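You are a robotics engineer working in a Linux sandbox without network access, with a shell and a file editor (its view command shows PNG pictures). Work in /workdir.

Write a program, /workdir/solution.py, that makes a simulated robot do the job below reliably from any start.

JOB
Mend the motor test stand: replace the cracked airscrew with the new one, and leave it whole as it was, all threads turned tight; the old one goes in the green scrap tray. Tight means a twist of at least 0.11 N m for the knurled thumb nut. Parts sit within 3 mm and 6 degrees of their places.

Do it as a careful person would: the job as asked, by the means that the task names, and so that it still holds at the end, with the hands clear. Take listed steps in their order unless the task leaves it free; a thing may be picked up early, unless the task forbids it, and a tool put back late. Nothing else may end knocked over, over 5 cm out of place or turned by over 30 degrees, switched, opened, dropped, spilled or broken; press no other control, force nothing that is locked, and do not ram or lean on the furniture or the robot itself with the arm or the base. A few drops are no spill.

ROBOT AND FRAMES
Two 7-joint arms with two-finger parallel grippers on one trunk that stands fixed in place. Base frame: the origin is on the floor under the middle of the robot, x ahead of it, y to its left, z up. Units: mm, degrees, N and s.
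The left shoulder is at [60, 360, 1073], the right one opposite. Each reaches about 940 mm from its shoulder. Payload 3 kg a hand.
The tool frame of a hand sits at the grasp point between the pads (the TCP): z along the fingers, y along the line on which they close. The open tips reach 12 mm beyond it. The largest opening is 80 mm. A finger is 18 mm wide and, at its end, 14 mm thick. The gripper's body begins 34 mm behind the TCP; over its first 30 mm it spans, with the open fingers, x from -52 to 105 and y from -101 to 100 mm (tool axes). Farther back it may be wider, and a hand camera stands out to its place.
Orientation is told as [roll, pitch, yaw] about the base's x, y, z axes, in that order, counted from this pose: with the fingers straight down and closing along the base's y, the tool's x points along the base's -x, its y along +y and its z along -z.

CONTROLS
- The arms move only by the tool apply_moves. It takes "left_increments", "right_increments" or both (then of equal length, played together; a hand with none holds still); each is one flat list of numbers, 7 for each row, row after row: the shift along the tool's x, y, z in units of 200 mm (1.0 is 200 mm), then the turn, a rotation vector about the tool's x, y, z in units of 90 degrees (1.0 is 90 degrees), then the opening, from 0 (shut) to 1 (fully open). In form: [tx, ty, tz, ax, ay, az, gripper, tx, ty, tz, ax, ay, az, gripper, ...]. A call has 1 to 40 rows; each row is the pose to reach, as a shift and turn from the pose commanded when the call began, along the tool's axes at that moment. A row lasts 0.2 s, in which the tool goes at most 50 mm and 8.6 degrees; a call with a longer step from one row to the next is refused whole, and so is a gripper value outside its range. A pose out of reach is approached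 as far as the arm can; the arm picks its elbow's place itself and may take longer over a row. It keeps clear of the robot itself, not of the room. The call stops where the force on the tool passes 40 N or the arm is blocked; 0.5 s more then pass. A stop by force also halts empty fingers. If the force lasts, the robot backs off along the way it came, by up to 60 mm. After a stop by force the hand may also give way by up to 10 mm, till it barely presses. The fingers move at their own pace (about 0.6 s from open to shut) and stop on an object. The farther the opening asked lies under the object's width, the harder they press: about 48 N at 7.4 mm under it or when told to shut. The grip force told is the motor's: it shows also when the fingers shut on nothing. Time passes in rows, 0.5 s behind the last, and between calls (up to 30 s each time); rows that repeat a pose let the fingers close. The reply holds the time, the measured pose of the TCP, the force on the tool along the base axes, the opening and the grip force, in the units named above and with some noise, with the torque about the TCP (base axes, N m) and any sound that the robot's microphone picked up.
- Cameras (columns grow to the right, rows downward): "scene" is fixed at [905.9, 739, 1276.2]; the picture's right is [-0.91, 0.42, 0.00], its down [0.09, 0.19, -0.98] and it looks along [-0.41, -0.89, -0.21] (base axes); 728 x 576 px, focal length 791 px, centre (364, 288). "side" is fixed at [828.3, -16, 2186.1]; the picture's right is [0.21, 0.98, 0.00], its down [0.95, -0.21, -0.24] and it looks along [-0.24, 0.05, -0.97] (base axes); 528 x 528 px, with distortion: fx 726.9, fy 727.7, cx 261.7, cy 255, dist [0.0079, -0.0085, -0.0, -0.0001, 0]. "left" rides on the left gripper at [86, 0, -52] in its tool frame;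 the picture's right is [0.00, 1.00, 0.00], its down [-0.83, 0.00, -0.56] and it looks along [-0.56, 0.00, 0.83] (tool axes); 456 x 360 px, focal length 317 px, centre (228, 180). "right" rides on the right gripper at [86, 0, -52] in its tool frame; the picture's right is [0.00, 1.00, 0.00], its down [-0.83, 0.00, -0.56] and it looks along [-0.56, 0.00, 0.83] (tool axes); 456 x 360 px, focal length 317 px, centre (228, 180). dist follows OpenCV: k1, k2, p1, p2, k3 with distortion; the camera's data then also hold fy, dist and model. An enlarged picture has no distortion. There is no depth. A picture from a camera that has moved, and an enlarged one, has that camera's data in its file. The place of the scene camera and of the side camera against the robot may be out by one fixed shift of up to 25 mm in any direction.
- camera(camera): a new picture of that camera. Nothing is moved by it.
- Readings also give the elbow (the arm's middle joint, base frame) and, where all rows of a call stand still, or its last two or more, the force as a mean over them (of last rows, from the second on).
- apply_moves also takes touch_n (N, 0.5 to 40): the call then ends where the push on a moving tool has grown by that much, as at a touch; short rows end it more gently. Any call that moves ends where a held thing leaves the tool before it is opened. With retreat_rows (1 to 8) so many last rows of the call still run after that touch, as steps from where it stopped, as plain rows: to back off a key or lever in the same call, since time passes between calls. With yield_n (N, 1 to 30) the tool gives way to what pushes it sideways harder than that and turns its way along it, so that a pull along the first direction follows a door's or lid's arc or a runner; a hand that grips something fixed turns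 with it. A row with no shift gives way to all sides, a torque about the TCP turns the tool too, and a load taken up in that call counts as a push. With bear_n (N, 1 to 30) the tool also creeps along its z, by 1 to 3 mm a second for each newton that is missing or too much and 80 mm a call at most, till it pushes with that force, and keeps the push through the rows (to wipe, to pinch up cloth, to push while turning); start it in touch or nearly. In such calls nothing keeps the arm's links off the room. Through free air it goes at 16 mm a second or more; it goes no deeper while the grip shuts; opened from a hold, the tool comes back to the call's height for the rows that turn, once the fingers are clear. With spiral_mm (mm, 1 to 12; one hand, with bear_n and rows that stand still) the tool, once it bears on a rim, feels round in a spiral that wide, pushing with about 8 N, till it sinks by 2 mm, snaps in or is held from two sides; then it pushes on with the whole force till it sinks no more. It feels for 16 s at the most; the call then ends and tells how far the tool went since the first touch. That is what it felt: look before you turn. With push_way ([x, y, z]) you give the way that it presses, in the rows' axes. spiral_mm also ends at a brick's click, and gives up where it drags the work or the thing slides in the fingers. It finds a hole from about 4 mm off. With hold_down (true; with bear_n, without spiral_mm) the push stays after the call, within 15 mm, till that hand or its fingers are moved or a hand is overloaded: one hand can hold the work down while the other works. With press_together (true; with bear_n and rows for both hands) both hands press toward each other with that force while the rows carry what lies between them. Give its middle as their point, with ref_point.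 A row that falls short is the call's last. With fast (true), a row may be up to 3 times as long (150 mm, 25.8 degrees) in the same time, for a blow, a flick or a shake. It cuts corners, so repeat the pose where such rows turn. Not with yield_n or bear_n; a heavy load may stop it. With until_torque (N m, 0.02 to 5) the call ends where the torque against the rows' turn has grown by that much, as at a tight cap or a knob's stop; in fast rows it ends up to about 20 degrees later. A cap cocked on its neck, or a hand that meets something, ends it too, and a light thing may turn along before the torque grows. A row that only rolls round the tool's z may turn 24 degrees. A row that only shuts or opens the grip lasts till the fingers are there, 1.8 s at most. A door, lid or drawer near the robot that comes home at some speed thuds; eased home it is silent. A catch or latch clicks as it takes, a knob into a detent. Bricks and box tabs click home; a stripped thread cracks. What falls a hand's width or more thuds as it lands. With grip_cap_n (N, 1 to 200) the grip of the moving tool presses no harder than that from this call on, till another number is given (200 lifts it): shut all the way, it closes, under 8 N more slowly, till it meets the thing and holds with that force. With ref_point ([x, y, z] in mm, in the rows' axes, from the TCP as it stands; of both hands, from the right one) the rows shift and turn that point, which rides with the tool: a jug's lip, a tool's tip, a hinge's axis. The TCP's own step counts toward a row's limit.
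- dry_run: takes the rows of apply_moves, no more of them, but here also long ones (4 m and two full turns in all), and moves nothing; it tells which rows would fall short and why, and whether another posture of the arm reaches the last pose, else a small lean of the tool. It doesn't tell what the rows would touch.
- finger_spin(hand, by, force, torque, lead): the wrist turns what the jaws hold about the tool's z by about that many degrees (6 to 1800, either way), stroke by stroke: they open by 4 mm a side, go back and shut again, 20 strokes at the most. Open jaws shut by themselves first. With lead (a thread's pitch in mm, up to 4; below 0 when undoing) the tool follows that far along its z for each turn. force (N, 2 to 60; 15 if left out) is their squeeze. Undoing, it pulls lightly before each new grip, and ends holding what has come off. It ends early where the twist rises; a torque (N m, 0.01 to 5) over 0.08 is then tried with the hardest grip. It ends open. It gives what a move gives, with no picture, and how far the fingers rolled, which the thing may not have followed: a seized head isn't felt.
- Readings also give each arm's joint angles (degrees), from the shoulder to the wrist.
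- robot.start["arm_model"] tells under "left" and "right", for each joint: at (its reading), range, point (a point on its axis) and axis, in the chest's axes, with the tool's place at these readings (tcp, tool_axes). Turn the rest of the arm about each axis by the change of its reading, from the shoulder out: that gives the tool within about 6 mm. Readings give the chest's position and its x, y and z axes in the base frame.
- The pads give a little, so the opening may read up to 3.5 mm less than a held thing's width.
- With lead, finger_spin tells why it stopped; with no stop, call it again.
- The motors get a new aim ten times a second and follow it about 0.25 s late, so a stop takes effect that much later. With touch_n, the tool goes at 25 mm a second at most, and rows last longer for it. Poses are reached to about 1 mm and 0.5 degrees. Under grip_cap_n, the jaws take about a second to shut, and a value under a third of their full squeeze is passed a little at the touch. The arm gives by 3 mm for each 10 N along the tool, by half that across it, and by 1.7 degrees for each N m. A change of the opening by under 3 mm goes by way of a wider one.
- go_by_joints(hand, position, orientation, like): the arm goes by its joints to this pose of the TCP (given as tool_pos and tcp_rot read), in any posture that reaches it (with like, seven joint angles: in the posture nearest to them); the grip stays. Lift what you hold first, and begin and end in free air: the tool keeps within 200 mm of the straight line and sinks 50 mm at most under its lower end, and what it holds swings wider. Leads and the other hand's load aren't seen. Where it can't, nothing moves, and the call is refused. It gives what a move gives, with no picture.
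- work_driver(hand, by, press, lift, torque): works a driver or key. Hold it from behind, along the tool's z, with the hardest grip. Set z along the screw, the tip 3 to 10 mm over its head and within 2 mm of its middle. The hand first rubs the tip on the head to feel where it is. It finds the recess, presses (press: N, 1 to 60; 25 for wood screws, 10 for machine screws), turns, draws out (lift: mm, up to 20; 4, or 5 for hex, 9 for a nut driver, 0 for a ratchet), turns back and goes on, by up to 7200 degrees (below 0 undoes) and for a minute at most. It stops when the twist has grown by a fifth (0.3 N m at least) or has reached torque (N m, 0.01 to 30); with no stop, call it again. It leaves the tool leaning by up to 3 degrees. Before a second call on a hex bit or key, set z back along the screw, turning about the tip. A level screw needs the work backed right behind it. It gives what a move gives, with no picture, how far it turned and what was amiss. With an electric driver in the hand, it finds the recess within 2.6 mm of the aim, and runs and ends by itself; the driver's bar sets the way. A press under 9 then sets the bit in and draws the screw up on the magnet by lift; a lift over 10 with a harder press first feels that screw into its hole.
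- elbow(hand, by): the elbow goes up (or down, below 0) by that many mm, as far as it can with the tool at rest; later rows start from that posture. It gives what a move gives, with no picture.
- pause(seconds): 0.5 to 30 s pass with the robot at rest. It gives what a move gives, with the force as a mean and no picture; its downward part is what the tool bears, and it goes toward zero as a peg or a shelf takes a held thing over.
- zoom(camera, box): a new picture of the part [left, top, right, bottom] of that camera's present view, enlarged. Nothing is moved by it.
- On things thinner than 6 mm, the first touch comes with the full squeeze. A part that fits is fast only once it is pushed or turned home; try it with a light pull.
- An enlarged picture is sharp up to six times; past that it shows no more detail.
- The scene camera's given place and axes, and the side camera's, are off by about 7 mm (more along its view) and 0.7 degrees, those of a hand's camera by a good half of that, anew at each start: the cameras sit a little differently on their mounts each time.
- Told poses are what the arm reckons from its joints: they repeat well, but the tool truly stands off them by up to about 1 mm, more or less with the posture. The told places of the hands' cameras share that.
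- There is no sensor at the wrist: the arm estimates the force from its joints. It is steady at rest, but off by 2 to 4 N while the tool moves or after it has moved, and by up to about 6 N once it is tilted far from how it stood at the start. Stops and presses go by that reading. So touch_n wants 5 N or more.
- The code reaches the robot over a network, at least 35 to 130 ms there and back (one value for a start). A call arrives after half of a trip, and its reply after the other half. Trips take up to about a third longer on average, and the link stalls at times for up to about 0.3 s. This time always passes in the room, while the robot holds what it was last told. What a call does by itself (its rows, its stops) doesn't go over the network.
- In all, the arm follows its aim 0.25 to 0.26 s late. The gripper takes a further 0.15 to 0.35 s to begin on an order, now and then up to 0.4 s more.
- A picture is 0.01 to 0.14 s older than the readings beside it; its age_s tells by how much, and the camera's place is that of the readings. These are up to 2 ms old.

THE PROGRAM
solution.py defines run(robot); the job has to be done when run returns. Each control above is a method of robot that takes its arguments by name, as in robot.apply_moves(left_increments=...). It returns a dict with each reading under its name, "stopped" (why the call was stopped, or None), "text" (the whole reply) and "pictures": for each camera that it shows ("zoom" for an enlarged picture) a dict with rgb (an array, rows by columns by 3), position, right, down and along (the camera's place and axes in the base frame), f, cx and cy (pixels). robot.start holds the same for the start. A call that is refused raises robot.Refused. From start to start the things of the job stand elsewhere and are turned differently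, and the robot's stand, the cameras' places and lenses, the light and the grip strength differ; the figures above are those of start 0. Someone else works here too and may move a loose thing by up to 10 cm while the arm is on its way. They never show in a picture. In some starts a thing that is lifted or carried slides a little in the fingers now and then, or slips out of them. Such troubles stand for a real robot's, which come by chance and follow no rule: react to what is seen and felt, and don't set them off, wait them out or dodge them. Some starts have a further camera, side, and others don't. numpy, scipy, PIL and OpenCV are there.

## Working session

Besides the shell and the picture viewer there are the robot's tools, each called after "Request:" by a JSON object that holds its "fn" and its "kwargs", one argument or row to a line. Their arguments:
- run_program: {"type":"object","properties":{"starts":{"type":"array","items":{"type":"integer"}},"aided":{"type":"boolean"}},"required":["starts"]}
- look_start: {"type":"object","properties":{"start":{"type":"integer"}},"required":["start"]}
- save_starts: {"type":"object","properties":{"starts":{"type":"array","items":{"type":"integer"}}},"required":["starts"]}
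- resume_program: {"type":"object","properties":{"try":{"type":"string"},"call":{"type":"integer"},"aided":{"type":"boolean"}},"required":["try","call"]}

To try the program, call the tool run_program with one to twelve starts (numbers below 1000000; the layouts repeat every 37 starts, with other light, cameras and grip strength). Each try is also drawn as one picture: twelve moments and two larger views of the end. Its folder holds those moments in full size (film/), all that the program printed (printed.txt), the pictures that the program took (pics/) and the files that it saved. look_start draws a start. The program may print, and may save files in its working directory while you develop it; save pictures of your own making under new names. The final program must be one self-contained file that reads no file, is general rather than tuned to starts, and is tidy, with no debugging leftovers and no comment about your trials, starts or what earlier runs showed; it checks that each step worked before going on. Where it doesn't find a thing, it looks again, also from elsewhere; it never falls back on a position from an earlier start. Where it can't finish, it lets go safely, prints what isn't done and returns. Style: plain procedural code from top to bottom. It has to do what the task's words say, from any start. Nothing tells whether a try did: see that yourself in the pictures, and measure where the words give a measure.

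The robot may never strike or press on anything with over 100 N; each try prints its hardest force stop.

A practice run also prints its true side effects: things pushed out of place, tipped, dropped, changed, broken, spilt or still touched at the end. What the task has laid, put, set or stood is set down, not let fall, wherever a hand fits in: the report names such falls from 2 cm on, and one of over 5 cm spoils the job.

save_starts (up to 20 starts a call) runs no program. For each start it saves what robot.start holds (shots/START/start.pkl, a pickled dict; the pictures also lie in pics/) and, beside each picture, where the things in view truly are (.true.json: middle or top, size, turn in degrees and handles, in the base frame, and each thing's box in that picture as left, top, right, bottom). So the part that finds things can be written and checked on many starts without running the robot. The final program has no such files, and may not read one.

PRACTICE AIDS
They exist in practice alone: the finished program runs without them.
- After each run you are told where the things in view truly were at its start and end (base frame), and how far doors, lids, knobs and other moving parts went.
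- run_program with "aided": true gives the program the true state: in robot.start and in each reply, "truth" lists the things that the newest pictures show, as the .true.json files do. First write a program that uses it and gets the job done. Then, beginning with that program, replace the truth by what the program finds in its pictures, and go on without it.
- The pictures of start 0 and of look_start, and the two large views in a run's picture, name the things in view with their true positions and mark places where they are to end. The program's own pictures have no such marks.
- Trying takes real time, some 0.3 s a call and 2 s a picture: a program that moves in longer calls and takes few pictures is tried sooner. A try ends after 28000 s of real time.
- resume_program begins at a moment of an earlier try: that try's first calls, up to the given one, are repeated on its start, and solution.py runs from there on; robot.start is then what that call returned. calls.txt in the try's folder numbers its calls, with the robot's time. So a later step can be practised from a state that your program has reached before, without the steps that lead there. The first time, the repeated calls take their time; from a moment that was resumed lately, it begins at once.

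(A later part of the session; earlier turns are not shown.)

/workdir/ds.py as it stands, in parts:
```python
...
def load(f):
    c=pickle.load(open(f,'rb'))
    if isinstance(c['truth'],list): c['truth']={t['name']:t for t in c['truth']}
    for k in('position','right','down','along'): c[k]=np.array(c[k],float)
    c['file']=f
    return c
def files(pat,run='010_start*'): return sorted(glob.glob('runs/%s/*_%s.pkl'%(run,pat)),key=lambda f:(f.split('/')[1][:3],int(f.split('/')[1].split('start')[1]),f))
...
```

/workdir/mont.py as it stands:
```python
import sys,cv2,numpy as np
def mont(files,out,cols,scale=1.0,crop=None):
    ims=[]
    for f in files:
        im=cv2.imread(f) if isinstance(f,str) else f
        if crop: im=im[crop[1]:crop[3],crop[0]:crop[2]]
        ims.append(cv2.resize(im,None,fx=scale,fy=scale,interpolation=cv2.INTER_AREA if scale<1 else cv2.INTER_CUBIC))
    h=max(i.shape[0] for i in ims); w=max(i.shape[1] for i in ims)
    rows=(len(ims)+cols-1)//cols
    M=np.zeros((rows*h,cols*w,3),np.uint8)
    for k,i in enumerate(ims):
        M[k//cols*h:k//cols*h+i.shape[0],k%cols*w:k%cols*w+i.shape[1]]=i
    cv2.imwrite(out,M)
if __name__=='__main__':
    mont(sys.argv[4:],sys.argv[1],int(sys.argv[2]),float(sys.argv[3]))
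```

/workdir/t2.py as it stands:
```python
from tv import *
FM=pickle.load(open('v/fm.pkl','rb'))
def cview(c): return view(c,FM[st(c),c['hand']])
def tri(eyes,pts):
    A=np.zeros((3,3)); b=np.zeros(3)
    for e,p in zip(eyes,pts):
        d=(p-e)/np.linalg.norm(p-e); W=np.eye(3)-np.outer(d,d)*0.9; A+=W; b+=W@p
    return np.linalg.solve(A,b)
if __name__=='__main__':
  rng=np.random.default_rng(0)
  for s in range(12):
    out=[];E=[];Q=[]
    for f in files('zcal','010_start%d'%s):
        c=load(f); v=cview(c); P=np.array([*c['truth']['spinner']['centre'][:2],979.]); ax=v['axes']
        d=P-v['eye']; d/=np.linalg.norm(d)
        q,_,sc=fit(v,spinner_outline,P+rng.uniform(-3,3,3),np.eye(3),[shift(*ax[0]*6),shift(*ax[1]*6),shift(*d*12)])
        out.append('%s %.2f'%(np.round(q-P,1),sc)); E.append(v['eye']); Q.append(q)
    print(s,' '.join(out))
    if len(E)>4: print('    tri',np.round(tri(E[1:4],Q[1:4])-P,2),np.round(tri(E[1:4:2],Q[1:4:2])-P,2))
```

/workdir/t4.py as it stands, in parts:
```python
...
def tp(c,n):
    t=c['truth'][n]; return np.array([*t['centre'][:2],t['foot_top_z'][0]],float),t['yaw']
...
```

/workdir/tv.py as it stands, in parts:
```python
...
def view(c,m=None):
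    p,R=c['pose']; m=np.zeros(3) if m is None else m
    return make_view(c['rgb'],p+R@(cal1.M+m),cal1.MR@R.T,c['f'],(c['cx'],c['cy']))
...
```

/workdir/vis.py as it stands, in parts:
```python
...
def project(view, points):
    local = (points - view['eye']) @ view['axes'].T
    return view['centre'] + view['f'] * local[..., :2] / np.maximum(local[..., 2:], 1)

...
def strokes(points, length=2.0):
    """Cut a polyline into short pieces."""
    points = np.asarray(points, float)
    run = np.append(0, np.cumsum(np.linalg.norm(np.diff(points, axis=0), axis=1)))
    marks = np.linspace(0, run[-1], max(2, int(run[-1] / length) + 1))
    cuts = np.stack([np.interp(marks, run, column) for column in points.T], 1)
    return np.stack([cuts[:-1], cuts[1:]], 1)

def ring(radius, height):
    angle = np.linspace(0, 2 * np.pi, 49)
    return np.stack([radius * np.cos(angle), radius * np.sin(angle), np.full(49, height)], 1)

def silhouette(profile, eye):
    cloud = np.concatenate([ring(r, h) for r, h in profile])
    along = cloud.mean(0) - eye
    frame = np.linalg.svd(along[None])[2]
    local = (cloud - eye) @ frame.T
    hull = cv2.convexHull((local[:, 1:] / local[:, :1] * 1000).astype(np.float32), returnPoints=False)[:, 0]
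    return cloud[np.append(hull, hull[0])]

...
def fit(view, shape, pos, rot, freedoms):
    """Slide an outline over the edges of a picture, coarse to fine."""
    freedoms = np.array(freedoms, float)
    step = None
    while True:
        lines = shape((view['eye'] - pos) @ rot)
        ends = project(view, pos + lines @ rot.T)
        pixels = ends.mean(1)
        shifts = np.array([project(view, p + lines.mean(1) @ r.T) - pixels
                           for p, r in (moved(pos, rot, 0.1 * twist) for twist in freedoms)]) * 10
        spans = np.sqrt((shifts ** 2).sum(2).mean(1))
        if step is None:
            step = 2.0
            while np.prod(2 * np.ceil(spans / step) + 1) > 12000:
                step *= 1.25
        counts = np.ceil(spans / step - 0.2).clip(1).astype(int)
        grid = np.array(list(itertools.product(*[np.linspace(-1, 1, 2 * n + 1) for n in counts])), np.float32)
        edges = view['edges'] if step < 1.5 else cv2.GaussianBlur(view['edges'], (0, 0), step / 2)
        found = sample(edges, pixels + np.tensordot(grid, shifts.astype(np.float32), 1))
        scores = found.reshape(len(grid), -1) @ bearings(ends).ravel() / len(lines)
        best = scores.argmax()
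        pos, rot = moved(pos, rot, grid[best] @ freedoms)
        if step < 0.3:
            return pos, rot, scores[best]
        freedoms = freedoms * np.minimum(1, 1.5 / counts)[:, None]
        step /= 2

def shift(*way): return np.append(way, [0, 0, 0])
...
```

View /workdir/v/a.png

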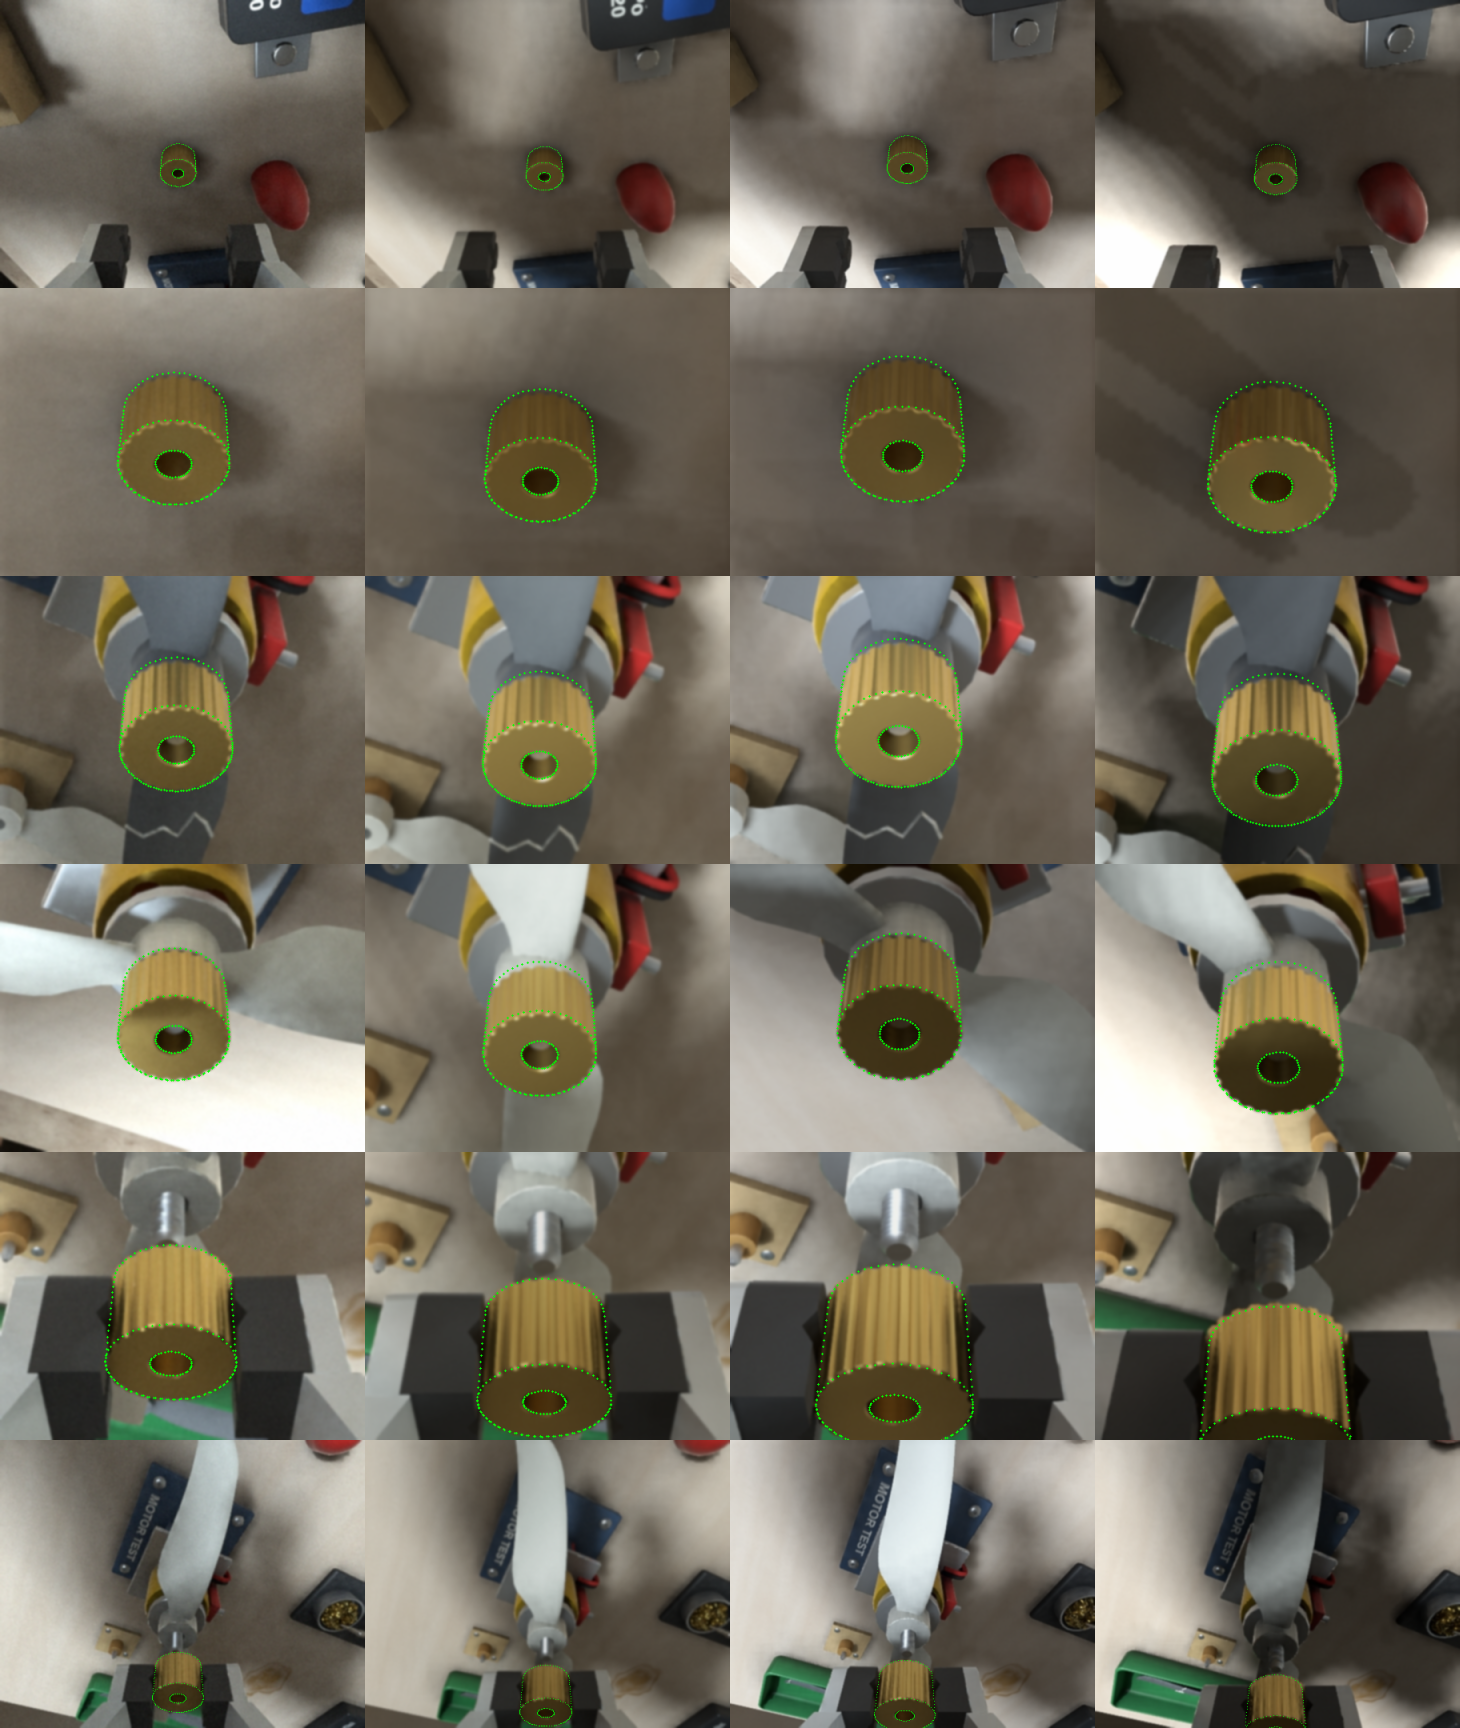

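```bash
cd /workdir; python3 - <<'E'
s=open('vis.py').read()
s=s.replace("""        ends = project(view, pos + lines @ rot.T)
        pixels = ends.mean(1)
""","""        ends = project(view, pos + lines @ rot.T)
        inside = ((ends > 0) & (ends < view['edges'].shape[1::-1])).all((1, 2))
        if inside.mean() < 0.25:
            return pos, rot, 0.0
        lines, ends = lines[inside], ends[inside]
        pixels = ends.mean(1)
""")
open('vis.py','w').write(s)
E
cat > t5.py <<'E'
from t4 import *
import vis
N='knurled thumb nut'
V=[]
for pat in ('pick_knu','nut','tight'):
    for f in files(pat):
        c=load(f); V.append((cview(c),tp(c,N)[0]))
for r,b,h0 in ((9.6,3.1,0),(9.4,3.0,0),(9.3,3.0,0),(9.3,3.0,.7),(9.3,2.8,.7),(9.2,2.9,.7),(9.4,2.9,1.2)):
    sh=lambda eye:np.concatenate([strokes(silhouette([(r,h0),(r,14)],eye),1.0),strokes(ring(r,14),1.0),strokes(ring(b,14),.5)])
    E=[]
    for v,P in V:
        d=P-v['eye']; d/=np.linalg.norm(d)
        q,R,sc=fit(v,sh,P,np.eye(3),[shift(2,0,0),shift(0,2,0),shift(*d*6)]); E.append([q[2]-P[2],sc])
    E=np.array(E); print(r,b,h0,E[:10].mean(0).round(2),E[10:21].mean(0).round(2),E[21:].mean(0).round(2),E.std(0).round(2))
E
python3 t5.py; sed -i 's/^    for pat in (.pick_knu.,.zpick_knu.*/    for pat in ():/; s/^    mont(ims,.v.a.png.,4,.8)//' t4.py; python3 t4.py
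```

```text
9.6 3.1 0 [1.81 0.55] [0.48 0.45] [0.74 0.52] [1.99 0.09]
9.4 3.0 0 [4.18 0.54] [2.83 0.45] [2.41 0.52] [2.3  0.09]
9.3 3.0 0 [5.   0.54] [3.53 0.45] [3.55 0.52] [2.27 0.09]
9.3 3.0 0.7 [5.11 0.56] [3.92 0.46] [4.39 0.53] [1.72 0.09]
9.3 2.8 0.7 [5.3  0.56] [4.14 0.45] [4.27 0.51] [1.85 0.09]
9.2 2.9 0.7 [6.16 0.56] [4.81 0.45] [5.22 0.52] [1.84 0.09]
9.4 2.9 1.2 [4.63 0.58] [3.79 0.47] [4.16 0.52] [1.86 0.1 ]
pick_new new airscrew mean [ 0.7  -0.09 -0.43 -0.21  0.68] sd [0.5  0.6  0.27 0.23 0.03] max [1.7 1.2 0.8 0.5 0.7] minsc 0.62
zpick_new new airscrew mean [ 3.8  -0.11 -4.22  0.13  0.58] sd [1.67 0.55 1.81 0.36 0.03] max [5.4 1.  6.  0.7 0.6] minsc 0.52
held_new new airscrew mean [ 0.64 -0.18 -0.33 -0.05  0.52] sd [0.49 0.34 0.41 0.43 0.04] max [1.4 0.8 1.  0.7 0.6] minsc 0.44
zheld_new new airscrew mean [ 1.35 -0.11 -1.12 -0.03  0.41] sd [0.75 0.9  0.67 0.53 0.14] max [2.7 1.9 2.3 0.9 0.5] minsc 0.0
seated new airscrew mean [ 1.17 -0.15 -0.71 -0.07  0.58] sd [0.5  0.48 0.38 0.44 0.02] max [1.9 1.  1.6 0.7 0.6] minsc 0.53
tray new airscrew mean [ 1.42 -1.22 -2.12 -0.17  0.73] sd [1.21 0.8  0.82 0.32 0.01] max [3.1 2.5 4.  0.8 0.7] minsc 0.7
over new airscrew mean [ 2.01  0.96 -2.19 -0.3   0.64] sd [1.8  1.83 2.18 0.26 0.04] max [4.4 3.8 4.3 0.7 0.7] minsc 0.57
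pick_cra cracked airscrew mean [ 0.47 -0.19  0.22 -0.2   0.55] sd [0.61 0.35 0.69 0.39 0.03] max [1.2 0.6 1.4 0.9 0.6] minsc 0.5
held_cra cracked airscrew mean [ 0.68 -0.09 -0.41  0.07  0.51] sd [1.66 0.3  1.02 0.47 0.05] max [5.7 0.8 2.9 1.3 0.6] minsc 0.38
intray cracked airscrew mean [ 0.3   0.04  0.26 -0.09  0.65] sd [0.53 0.41 0.59 0.29 0.02] max [1.  0.8 1.1 0.7 0.7] minsc 0.62
nut cracked airscrew mean [ 0.66 -0.14  0.29 -0.14  0.39] sd [0.44 0.59 0.47 0.19 0.03] max [1.5 1.4 1.  0.4 0.4] minsc 0.34
tray scrap tray mean [ 1.16 -0.16  0.    0.03  0.53] sd [1.46 0.97 0.   0.42 0.03] max [3.9 1.7 0.  0.8 0.6] minsc 0.49
overR scrap tray mean [ 1.2  -1.12 -0.   -0.1   0.48] sd [2.57 2.65 0.01 0.61 0.03] max [5.3 8.5 0.  1.5 0.5] minsc 0.44
trayheld scrap tray mean [ 1.28 -0.06  0.    0.3   0.32] sd [3.15 1.28 0.01 0.43 0.07] max [7.6 2.4 0.  1.  0.5] minsc 0.25
intray scrap tray mean [ 9.08 -1.39  0.01 -0.19  0.23] sd [7.96 2.18 0.03 1.88 0.04] max [22.4  4.6  0.1  4.1  0.3] minsc 0.17
pick_spi spinner mean [-0.95  0.26  1.    0.    0.7 ] sd [0.67 0.49 1.05 0.   0.04] max [2.1 1.  2.7 0.  0.8] minsc 0.61
zpick_spi spinner mean [-0.22  0.1  -0.29  0.    0.74] sd [0.63 0.53 0.47 0.   0.03] max [1.7 0.9 1.  0.  0.8] minsc 0.68
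held_spi spinner mean [-8.33  0.19  7.63  0.    0.51] sd [5.72 0.42 5.52 0.   0.05] max [14.5  0.8 14.3  0.   0.6] minsc 0.45
zheld_spi spinner mean [-6.06  0.41  5.33  0.    0.56] sd [3.31 0.43 2.85 0.   0.05] max [10.7  1.2  9.4  0.   0.6] minsc 0.43
done spinner mean [-0.7   0.19  0.78  0.    0.68] sd [0.71 0.27 0.6  0.   0.03] max [2.1 0.6 2.  0.  0.7] minsc 0.6
zdone spinner mean [-0.24  0.13  0.13  0.    0.74] sd [0.54 0.34 0.41 0.   0.03] max [1.3 0.7 1.  0.  0.8] minsc 0.68
over 0 [-3. -1.  4.] 55 0.73 [331. 332. -37.] 36 0.27 [293. 138. -11.] 34 0.23 1.3
over 1 [-2. -2.  2.] 49 0.60 [ 92. 349.  33.] 41 0.34 [ 59. 383.  36.] 41 0.29 1.3
over 2 [-2.  2.  1.] 40 0.60 [187. 368. -50.] 36 0.29 [114. 434. -16.] 36 0.28 1.3
over 3 [-0.  2.  4.] 46 0.71 [152. 370. -12.] 36 0.36 [268. 183. -56.] 34 0.26 1.2
over 4 [-1. -1.  5.] 41 0.63 [114. 376.  32.] 34 0.33 [230. 176. -12.] 34 0.23 1.3
over 5 [2. 3. 3.] 42 0.69 [145. 406. -10.] 36 0.29 [  9. 418.  22.] 35 0.29 1.2
over 6 [-4.  2.  1.] 49 0.57 [ 94. -85.   2.] 38 0.24 [ 145. -184.  -56.] 37 0.26 1.2
over 7 [-5.  2. -0.] 45 0.63 [231. 116. -44.] 35 0.28 [  -7. -113.   32.] 33 0.25 1.2
over 8 [-4. -1.  2.] 54 0.66 [ 77. -25.  -8.] 38 0.31 [ 54. -25.  -5.] 31 0.21 1.3
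over 9 [-2.  1.  3.] 51 0.65 [  54. -159.   -2.] 35 0.25 [ 103. -175.  -25.] 33 0.25 1.9
over 10 [-3.  2.  2.] 57 0.62 [  84. -189.  -48.] 38 0.33 [  29. -192.  -57.] 38 0.31 1.0
over 11 [-0.  2. -0.] 50 0.64 [147. 359. -11.] 40 0.33 [ 56. 140.  41.] 34 0.34 0.9
overR 0 [-4. -1.  1.] 50 0.70 [ 185. -172.   18.] 42 0.31 [ 106. -169.   26.] 42 0.31 1.6
overR 1 [-5. -1.  3.] 49 0.66 [323. -40. -45.] 47 0.36 [ 144. -170.   27.] 46 0.33 0.9
overR 2 [-2. -0.  5.] 51 0.68 [ 140. -166.   38.] 45 0.32 [  86. -168.   31.] 45 0.30 1.0
overR 3 [-4.  1.  3.] 53 0.71 [ 201. -177.   -2.] 46 0.33 [ 107. -168.   24.] 44 0.31 0.9
overR 4 [-2. -2.  1.] 50 0.70 [ 135. -166.   39.] 45 0.33 [105. -49. -54.] 43 0.29 0.9
overR 5 [-3. -0.  3.] 54 0.71 [ 152. -166.   36.] 47 0.34 [ 103. -168.   31.] 44 0.31 0.9
overR 6 [-2. -3.  5.] 49 0.70 [ 137. -167.   40.] 43 0.31 [ 209. -209.  -52.] 42 0.29 0.9
overR 8 [-3. -2.  7.] 57 0.71 [ 225. -199.  -36.] 48 0.28 [ 108. -194.  -22.] 46 0.29 1.0
overR 9 [-3.  0.  3.] 50 0.71 [ 189. -178.   -2.] 45 0.32 [ 120. -172.   15.] 44 0.30 1.1
overR 10 [-0. -1.  3.] 48 0.71 [ 157. -179.    4.] 39 0.25 [ 72. -63. -39.] 38 0.29 1.0
overR 11 [-3. -3.  3.] 53 0.69 [ 196. -183.   -5.] 45 0.30 [ 108. -167.   40.] 43 0.32 1.0
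```

```bash
cd /workdir; sed -i 's/for r,b,h0 in .*/for r,b,h0 in ((9.7,3.1,0),(9.8,3.1,.7),(9.8,3.0,1.2),(9.9,3.0,1.2),(9.8,3.2,1.2),(9.8,3.0,1.8)):/' t5.py; python3 t5.py
cat > t6.py <<'E'
from t4 import *
from scipy import ndimage
def bench_mask(view, foot):
    logs=np.log(cv2.GaussianBlur(view['rgb'],(0,0),1.0)+20)
    detail=np.abs(logs-cv2.GaussianBlur(logs,(0,0),3)).max(2)
    plain=cv2.erode((detail<0.022).astype(np.uint8),np.ones((5,5)))
    labels,n=ndimage.label(plain)
    around=project(view,np.concatenate([foot+ring(r,0) for r in (80,100,120,140)]))
    hits=ndimage.map_coordinates(labels,around.T[::-1],order=0)
    if not hits.any(): return plain*0
    main=labels==np.bincount(hits[hits>0]).argmax()
    hue=logs-logs.mean(2,keepdims=True)
    like=np.abs(hue-np.median(hue[main],0)).max(2)<0.09
    return cv2.dilate((main&like).astype(np.uint8),np.ones((7,7)))
if __name__=='__main__':
  ims=[]
  for pat in ('over','overR'):
    for f in files(pat)[:10]:
        c=load(f); v=cview(c); P=np.array([*c['truth']['spinner']['centre'][:2],868.])
        m=bench_mask(v,P); im=c['rgb'][:,:,::-1].copy(); im[m>0]=im[m>0]*[1,.6,1]; ims.append(im)
  mont(ims,'v/a.png',5,.8)
E
python3 t6.py
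```

```text
9.7 3.1 0 [0.83 0.56] [-0.41  0.45] [-0.02  0.52] [1.93 0.09]
9.8 3.1 0.7 [0.6  0.58] [0.4  0.47] [-0.04  0.53] [1.07 0.1 ]
9.8 3.0 1.2 [1.17 0.59] [1.2  0.47] [0.55 0.52] [1.06 0.1 ]
9.9 3.0 1.2 [0.19 0.59] [0.27 0.47] [-0.34  0.52] [1.04 0.09]
9.8 3.2 1.2 [0.87 0.58] [0.86 0.47] [0.39 0.53] [1.02 0.09]
9.8 3.0 1.8 [1.6  0.59] [2.02 0.47] [1.12 0.52] [1.15 0.09]
```

View /workdir/v/a.png

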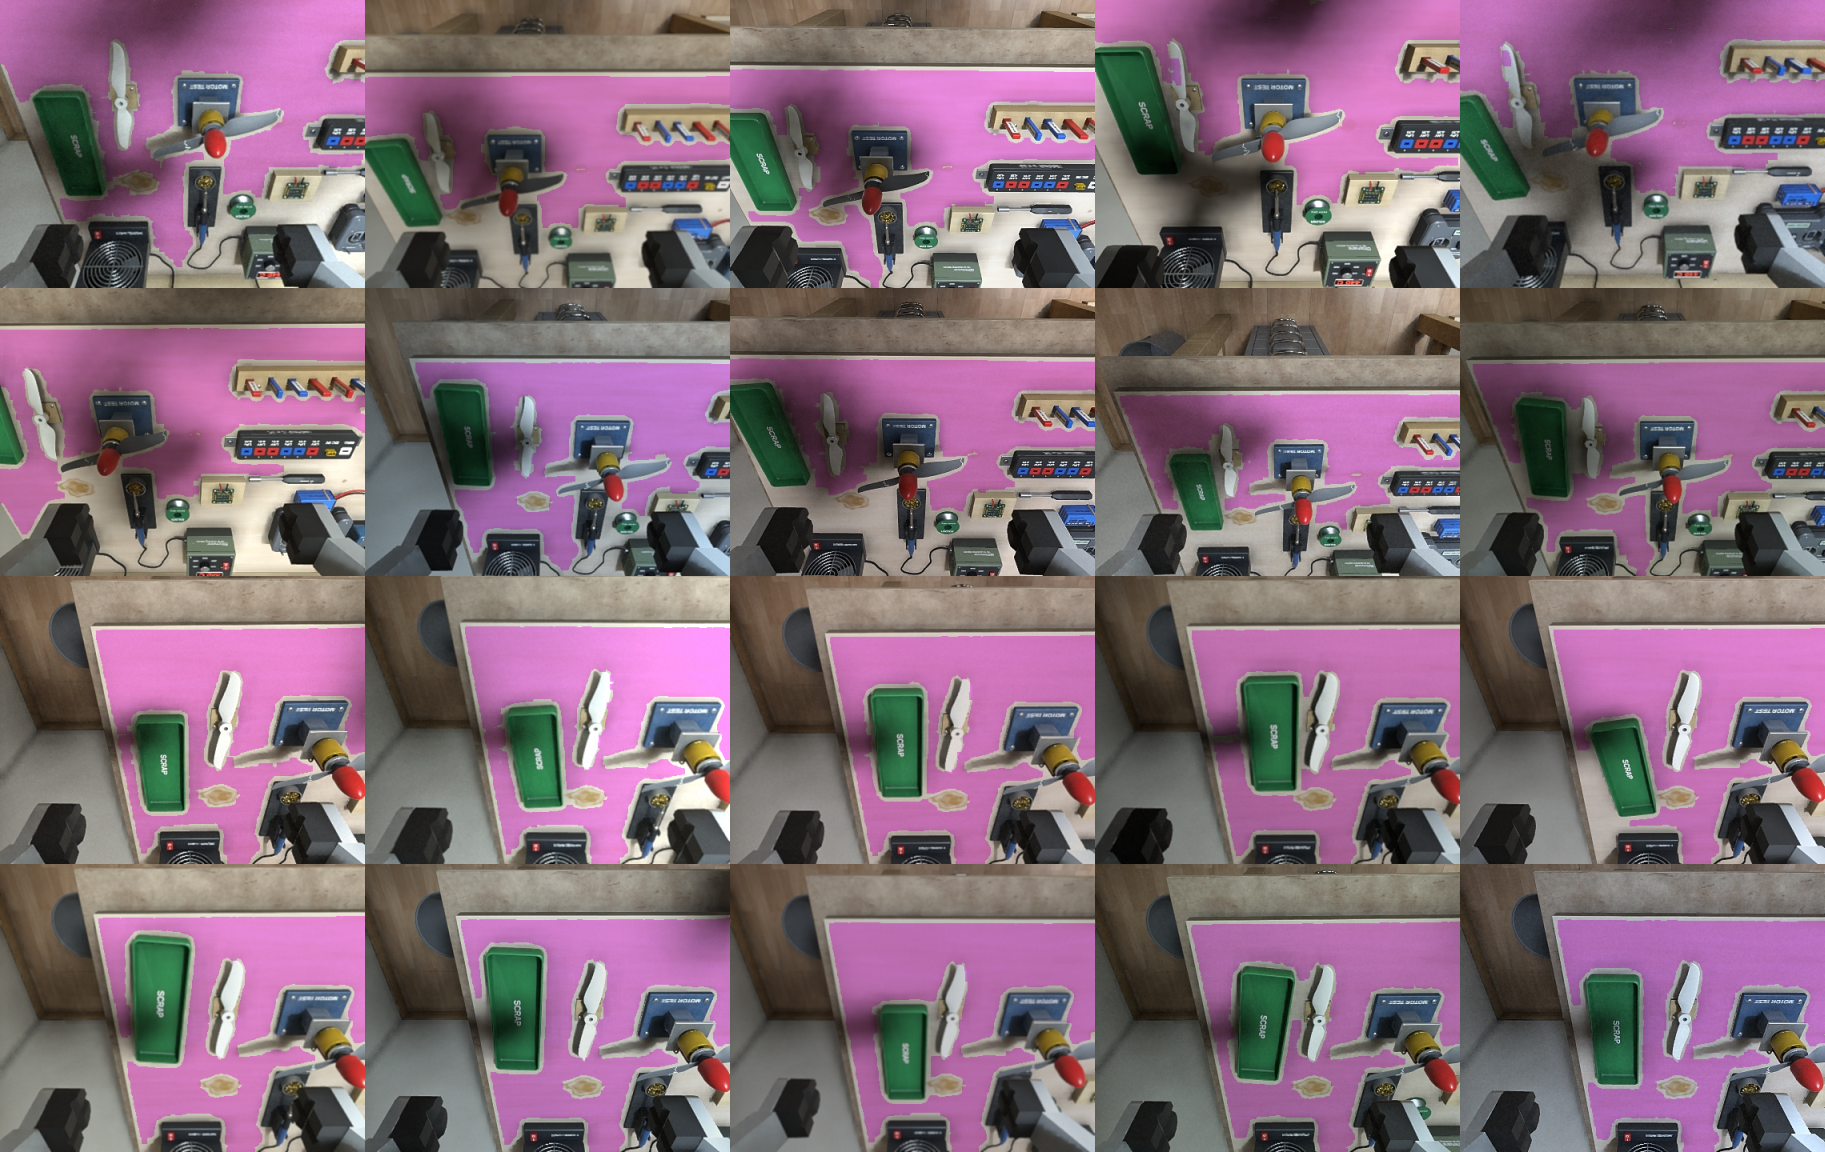

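```bash
cd /workdir; head -c 1200 runs/010_start9/calls.txt; echo; cat runs/010_start*/printed.txt | grep -o "\['.*'\]" | tr ',' '\n' | sed 's/[0-9.-]\+/N/g' | sort | uniq -c | sort -rn | head -30; grep -B3 -A4 LOSING runs/0*/printed.txt | cut -c1-260; grep -h "^NEW\|^NUT" runs/010_start*/printed.txt | cut -c1-120
python3 - <<'E'
import json,glob,numpy as np
for i in range(37):
    T={}
    for f in glob.glob(f'shots/{i}/pics/*.true.json'):
        for t in json.load(open(f))['things']: T[t['name']]=t
    s=T['spinner']['centre']; t=T.get('scrap tray')
    def re(p,sy,z): return np.hypot(np.hypot(p[0]-60,p[1]-sy)-88,z+207-1073)
    print(i,s[:2],'L',round(re(s,360,1055)),'R',round(re(s,-360,1010)),'tray',t and (t['centre'][:2],t['yaw'],round(re(t['centre'],-360,930)),round(re(t['centre'],360,930))),end=' | ' if i%2==0 else '\n')
E
```

```text
1 2.0 s apply_moves
2 3.7 s apply_moves
3 3.8 s camera
4 3.8 s zoom
5 7.3 s apply_moves
6 9.4 s apply_moves
7 11.3 s apply_moves
8 12.1 s apply_moves
9 14.4 s apply_moves
10 18.0 s apply_moves
11 18.0 s zoom
12 20.9 s apply_moves
13 21.0 s zoom
14 23.9 s apply_moves
15 24.0 s zoom
16 26.3 s apply_moves
17 26.3 s zoom
18 26.4 s camera
19 30.6 s apply_moves
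20 34.6 s apply_moves
21 34.6 s zoom
22 36.0 s apply_moves
23 36.0 s zoom
24 38.0 s apply_moves
25 38.0 s zoom
26 40.3 s apply_moves
27 40.4 s camera
28 43.3 s apply_moves
29 47.7 s apply_moves
30 49.7 s apply_moves
31 49.8 s camera
32 49.8 s zoom
33 51.5 s apply_moves
34 53.1 s apply_moves
35 54.6 s apply_moves
36 55.4 s apply_moves
37 57.4 s apply_moves
38 59.9 s apply_moves
39 60.0 s camera
40 60.0 s zoom
41 62.2 s apply_moves
42 63.3 s apply_moves
43 64.5 s apply_moves
44 66.2 s apply_moves
45 68.2 s apply_moves
46 68.2 s camera
47 68.2 s zoom
48 70.0 s apply_moves
49 107.5 s finger_spin
50 109.0 s apply_moves
51 176.6 s finger_spin
52 178.1 s apply_moves
53 253.3 s finger_spin
54 254.8 s apply_moves
55 272.7 s finger_spin
56 274.8 s apply_moves
57 277.3 s apply_moves
58 279.1 s apply_moves
59 279.1 s camera
60 279.1 s camera

     76 ['fingers rolled: N'
     55  'strokes: N']
     54 ['stopped in row N (left hand): the force on the tool changed by as much as w']
     21  'strokes: N'
     17 ['the left tool went since the first touch: [N
     17  or is held from two ']
     17  N]'
     17  N
     17  'stopped in row N (left hand): it sank and bears again
     11 ['stopped in row N (right hand): the force on the tool changed by as much as ']
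     11 ['heard: pop']
     11  'stopped: it has come off its thread and is still held']
     10  'stopped: the twist at the wrist rose to the torque asked for']
      9 ['heard: snap'
      9  'stopped in row N (left hand): the force on the tool changed by as much as ']
      4 ['stopped in row N (left hand): the force on the tool changed by as much as ']
      1 ['stopped in row N (right hand): the force on the tool passed its limit at N']
      1 ['stopped in row N (left hand): the held thing left the tool; the commanded p']
      1 ['stopped in row N (left hand): the force on the tool passed its limit at N ']
      1 ['heard: thud'
      1  'stopped in row N (left hand): the held thing left the tool; the commanded ']
runs/010_start2/printed.txt-mv l 272.9 [709.5, 53.9, 1034.6] [0.2, 0.1, 77.8] F [-1.5, -0.4, -0.6] o 18.5 g 39.6   HELD knurled off [-1.2 -0.3  5.6] dyaw -37 tilt 0
runs/010_start2/printed.txt-mv l 275.9 [709.6, 124.9, 1035.3] [0.0, -0.1, -10.9] F [1.5, 0.2, -0.3] o 18.5 g 39.7   HELD knurled off [-0.4  0.2  5.3] dyaw -36 tilt 0
runs/010_start2/printed.txt-mv l 279.4 [709.5, 195.2, 1035.6] [0.0, -0.1, -100.0] F [0.0, 0.2, -1.2] o 0.0 g 34.6 ['heard: thud', 'stopped in row 12 (left hand): the held thing left the tool; the commanded ']  HELD knurled off [-16.6   3.5 160.6] dyaw -15 tilt
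runs/010_start2/printed.txt:LOSING knurled thumb nut at [ 709.5  195.2 1035.6]
runs/010_start2/printed.txt-mv l 281.9 [709.2, 195.3, 1085.1] [0.0, -0.1, -100.0] F [-0.1, 0.5, 0.9] o 0.0 g 34.9  
runs/010_start2/printed.txt-mv l 283.5 [709.2, 195.3, 1085.1] [0.0, -0.1, -100.0] F [-0.3, 0.3, 1.0] o 39.9 g 0.1  
runs/010_start2/printed.txt-LOST knurled thumb nut (array([710., 178., 875.]), -115.0, 0)
runs/010_start2/printed.txt-mv l 284.6 [709.9, 178.3, 1034.5] [-0.1, -0.1, -100.0] F [-0.6, 0.5, 1.1] o 39.9 g 0.1  
--
runs/010_start9/printed.txt-mv l 254.8 [710.5, 155.1, 996.1] [0.0, -0.1, 86.1] F [0.4, 0.9, 0.1] o 31.7 g 0.1  
runs/010_start9/printed.txt-spin l 272.7 [709.6, 153.3, 1001.5] [-0.1, 0.0, 86.4] F [1.4, 0.6, -1.3] o 18.7 g 11.9 ['fingers rolled: -180.0', 'strokes: 2', 'stopped: it has come off its thread and is still held'] 
runs/010_start9/printed.txt-mv l 274.8 [709.7, 153.1, 1021.4] [-0.2, 0.0, 86.4] F [1.0, 1.0, -1.7] o 0.0 g 30.4 ['stopped in row 5 (left hand): the held thing left the tool; the commanded p']  HELD knurled off [-1.9 -0.1 31.4] dyaw -36 tilt 0
runs/010_start9/printed.txt:LOSING knurled thumb nut at [ 709.7  153.1 1021.4]
runs/010_start9/printed.txt-mv l 277.3 [709.7, 153.1, 1071.5] [-0.2, 0.0, 86.4] F [2.2, 0.7, -1.0] o 0.0 g 31.1  
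runs/010_start9/printed.txt-mv l 279.1 [709.7, 153.0, 1071.5] [-0.2, 0.0, 86.4] F [2.1, 0.8, -0.1] o 40.1 g 0.1  
runs/010_start9/printed.txt-LOST knurled thumb nut (array([710., 155., 990.]), 50.0, 0)
runs/010_start9/printed.txt-mv l 282.1 [710.0, 154.7, 1060.0] [-0.1, 0.1, -7.1] F [1.3, -1.4, 0.9] o 40.1 g 0.1  
NEW (array([611., 155., 971.]), -71.0, 0)
NUT (array([610., 155., 984.]), -118.0, 0) (array([611., 155., 971.]), -71.0, 0)
NEW (array([710.,  55., 971.]), -59.0, 0)
NUT (array([710.,  55., 984.]), -99.0, 0) (array([710.,  55., 971.]), -59.0, 0)
NEW (array([760., 155., 971.]), -71.0, 0)
NUT (array([760., 155., 984.]), -101.0, 0) (array([760., 155., 971.]), -71.0, 0)
NEW (array([760., 104., 971.]), 114.0, 0)
NUT (array([760., 105., 984.]), -80.0, 0) (array([760., 104., 971.]), 114.0, 0)
NEW (array([710.,  55., 971.]), -65.0, 0)
NUT (array([710.,  55., 984.]), -80.0, 0) (array([710.,  55., 971.]), -65.0, 0)
NEW (array([610., 105., 971.]), -65.0, 0)
NUT (array([610., 105., 984.]), -101.0, 0) (array([610., 105., 971.]), -65.0, 0)
NEW (array([610.,  55., 971.]), -65.0, 0)
NUT (array([610.,  55., 984.]), -102.0, 0) (array([610.,  55., 971.]), -65.0, 0)
NEW (array([660.,   5., 971.]), -65.0, 0)
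NUT (array([660.,   5., 984.]), -140.0, 0) (array([660.,   5., 971.]), -65.0, 0)
NEW (array([710., 205., 971.]), -60.0, 0)
NUT (array([710., 205., 984.]), -100.0, 0) (array([710., 205., 971.]), -60.0, 0)
NEW (array([710., 155., 971.]), -72.0, 0)
NUT (array([710., 155., 984.]), 84.0, 0) (array([710., 155., 971.]), -72.0, 0)
0 [610.0, 155.0] L 534 R 681 tray ([697.0, -78.0], -90.0, 612, 688) | 1 [710.0, 55.0] L 658 R 698 tray None
2 [710.0, 55.0] L 658 R 698 tray ([742.0, -168.0], -90.0, 624, 777) | 3 [610.0, 105.0] L 552 R 648 tray ([630.0, -102.0], -89.0, 541, 649)
4 [610.0, 55.0] L 573 R 618 tray ([706.0, -169.0], -81.0, 589, 750) | 5 [660.0, 5.0] L 638 R 631 tray ([642.0, -232.0], -95.0, 512, 745)
6 [710.0, 205.0] L 610 R 787 tray ([705.0, -41.0], -93.0, 635, 675) | 7 [710.0, 105.0] L 639 R 726 tray ([710.0, -146.0], -85.0, 600, 739)
8 [760.0, 155.0] L 669 R 794 tray None | 9 [710.0, 155.0] L 623 R 755 tray ([730.0, -68.0], -97.0, 646, 710)
10 [760.0, 155.0] L 669 R 794 tray None | 11 [760.0, 105.0] L 684 R 766 tray None
12 [610.0, 205.0] L 519 R 715 tray ([562.0, -16.0], 93.0, 524, 543) | 13 [610.0, 205.0] L 519 R 715 tray None
14 [710.0, 105.0] L 639 R 726 tray None | 15 [760.0, 55.0] L 702 R 740 tray None
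16 [660.0, 155.0] L 578 R 717 tray ([641.0, -76.0], -91.0, 562, 642) | 17 [710.0, 55.0] L 658 R 698 tray None
18 [760.0, 105.0] L 684 R 766 tray ([749.0, -122.0], -104.0, 644, 756) | 19 [760.0, 55.0] L 702 R 740 tray None
20 [660.0, 5.0] L 638 R 631 tray ([648.0, -219.0], -88.0, 521, 740) | 21 [710.0, 55.0] L 658 R 698 tray None
22 [760.0, 105.0] L 684 R 766 tray None | 23 [660.0, 105.0] L 595 R 686 tray ([639.0, -124.0], 104.0, 541, 670)
24 [710.0, 55.0] L 658 R 698 tray None | 25 [760.0, 105.0] L 684 R 766 tray None
26 [660.0, 155.0] L 578 R 717 tray ([739.0, -86.0], -94.0, 647, 727) | 27 [660.0, 155.0] L 578 R 717 tray ([637.0, -74.0], -105.0, 560, 637)
28 [710.0, 55.0] L 658 R 698 tray None | 29 [760.0, 55.0] L 702 R 740 tray None
30 [660.0, 55.0] L 615 R 658 tray None | 31 [710.0, 205.0] L 610 R 787 tray None
32 [710.0, 5.0] L 679 R 673 tray None | 33 [660.0, 105.0] L 595 R 686 tray ([699.0, -131.0], -97.0, 594, 721)
34 [710.0, 5.0] L 679 R 673 tray ([668.0, -221.0], 77.0, 539, 756) | 35 [660.0, 105.0] L 595 R 686 tray ([637.0, -146.0], -86.0, 531, 682)
36 [760.0, 55.0] L 702 R 740 tray None | 
```

```bash
cd /workdir; ls runs/010_start1/film | head -20; python3 - <<'E'
from mont import mont
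import cv2,glob
fs=['shots/0/pics/000_scene.png','shots/0/pics/000_side.png']+sorted(glob.glob('runs/010_start10/film/*'))[5:9]
mont(fs,'v/a.png',3,.8)
E
```

```text
00_0s.png
01_14s.png
02_26s.png
03_45s.png
04_58s.png
05_105s.png
06_251s.png
07_285s.png
08_317s.png
09_372s.png
10_511s.png
11_587s.png
```

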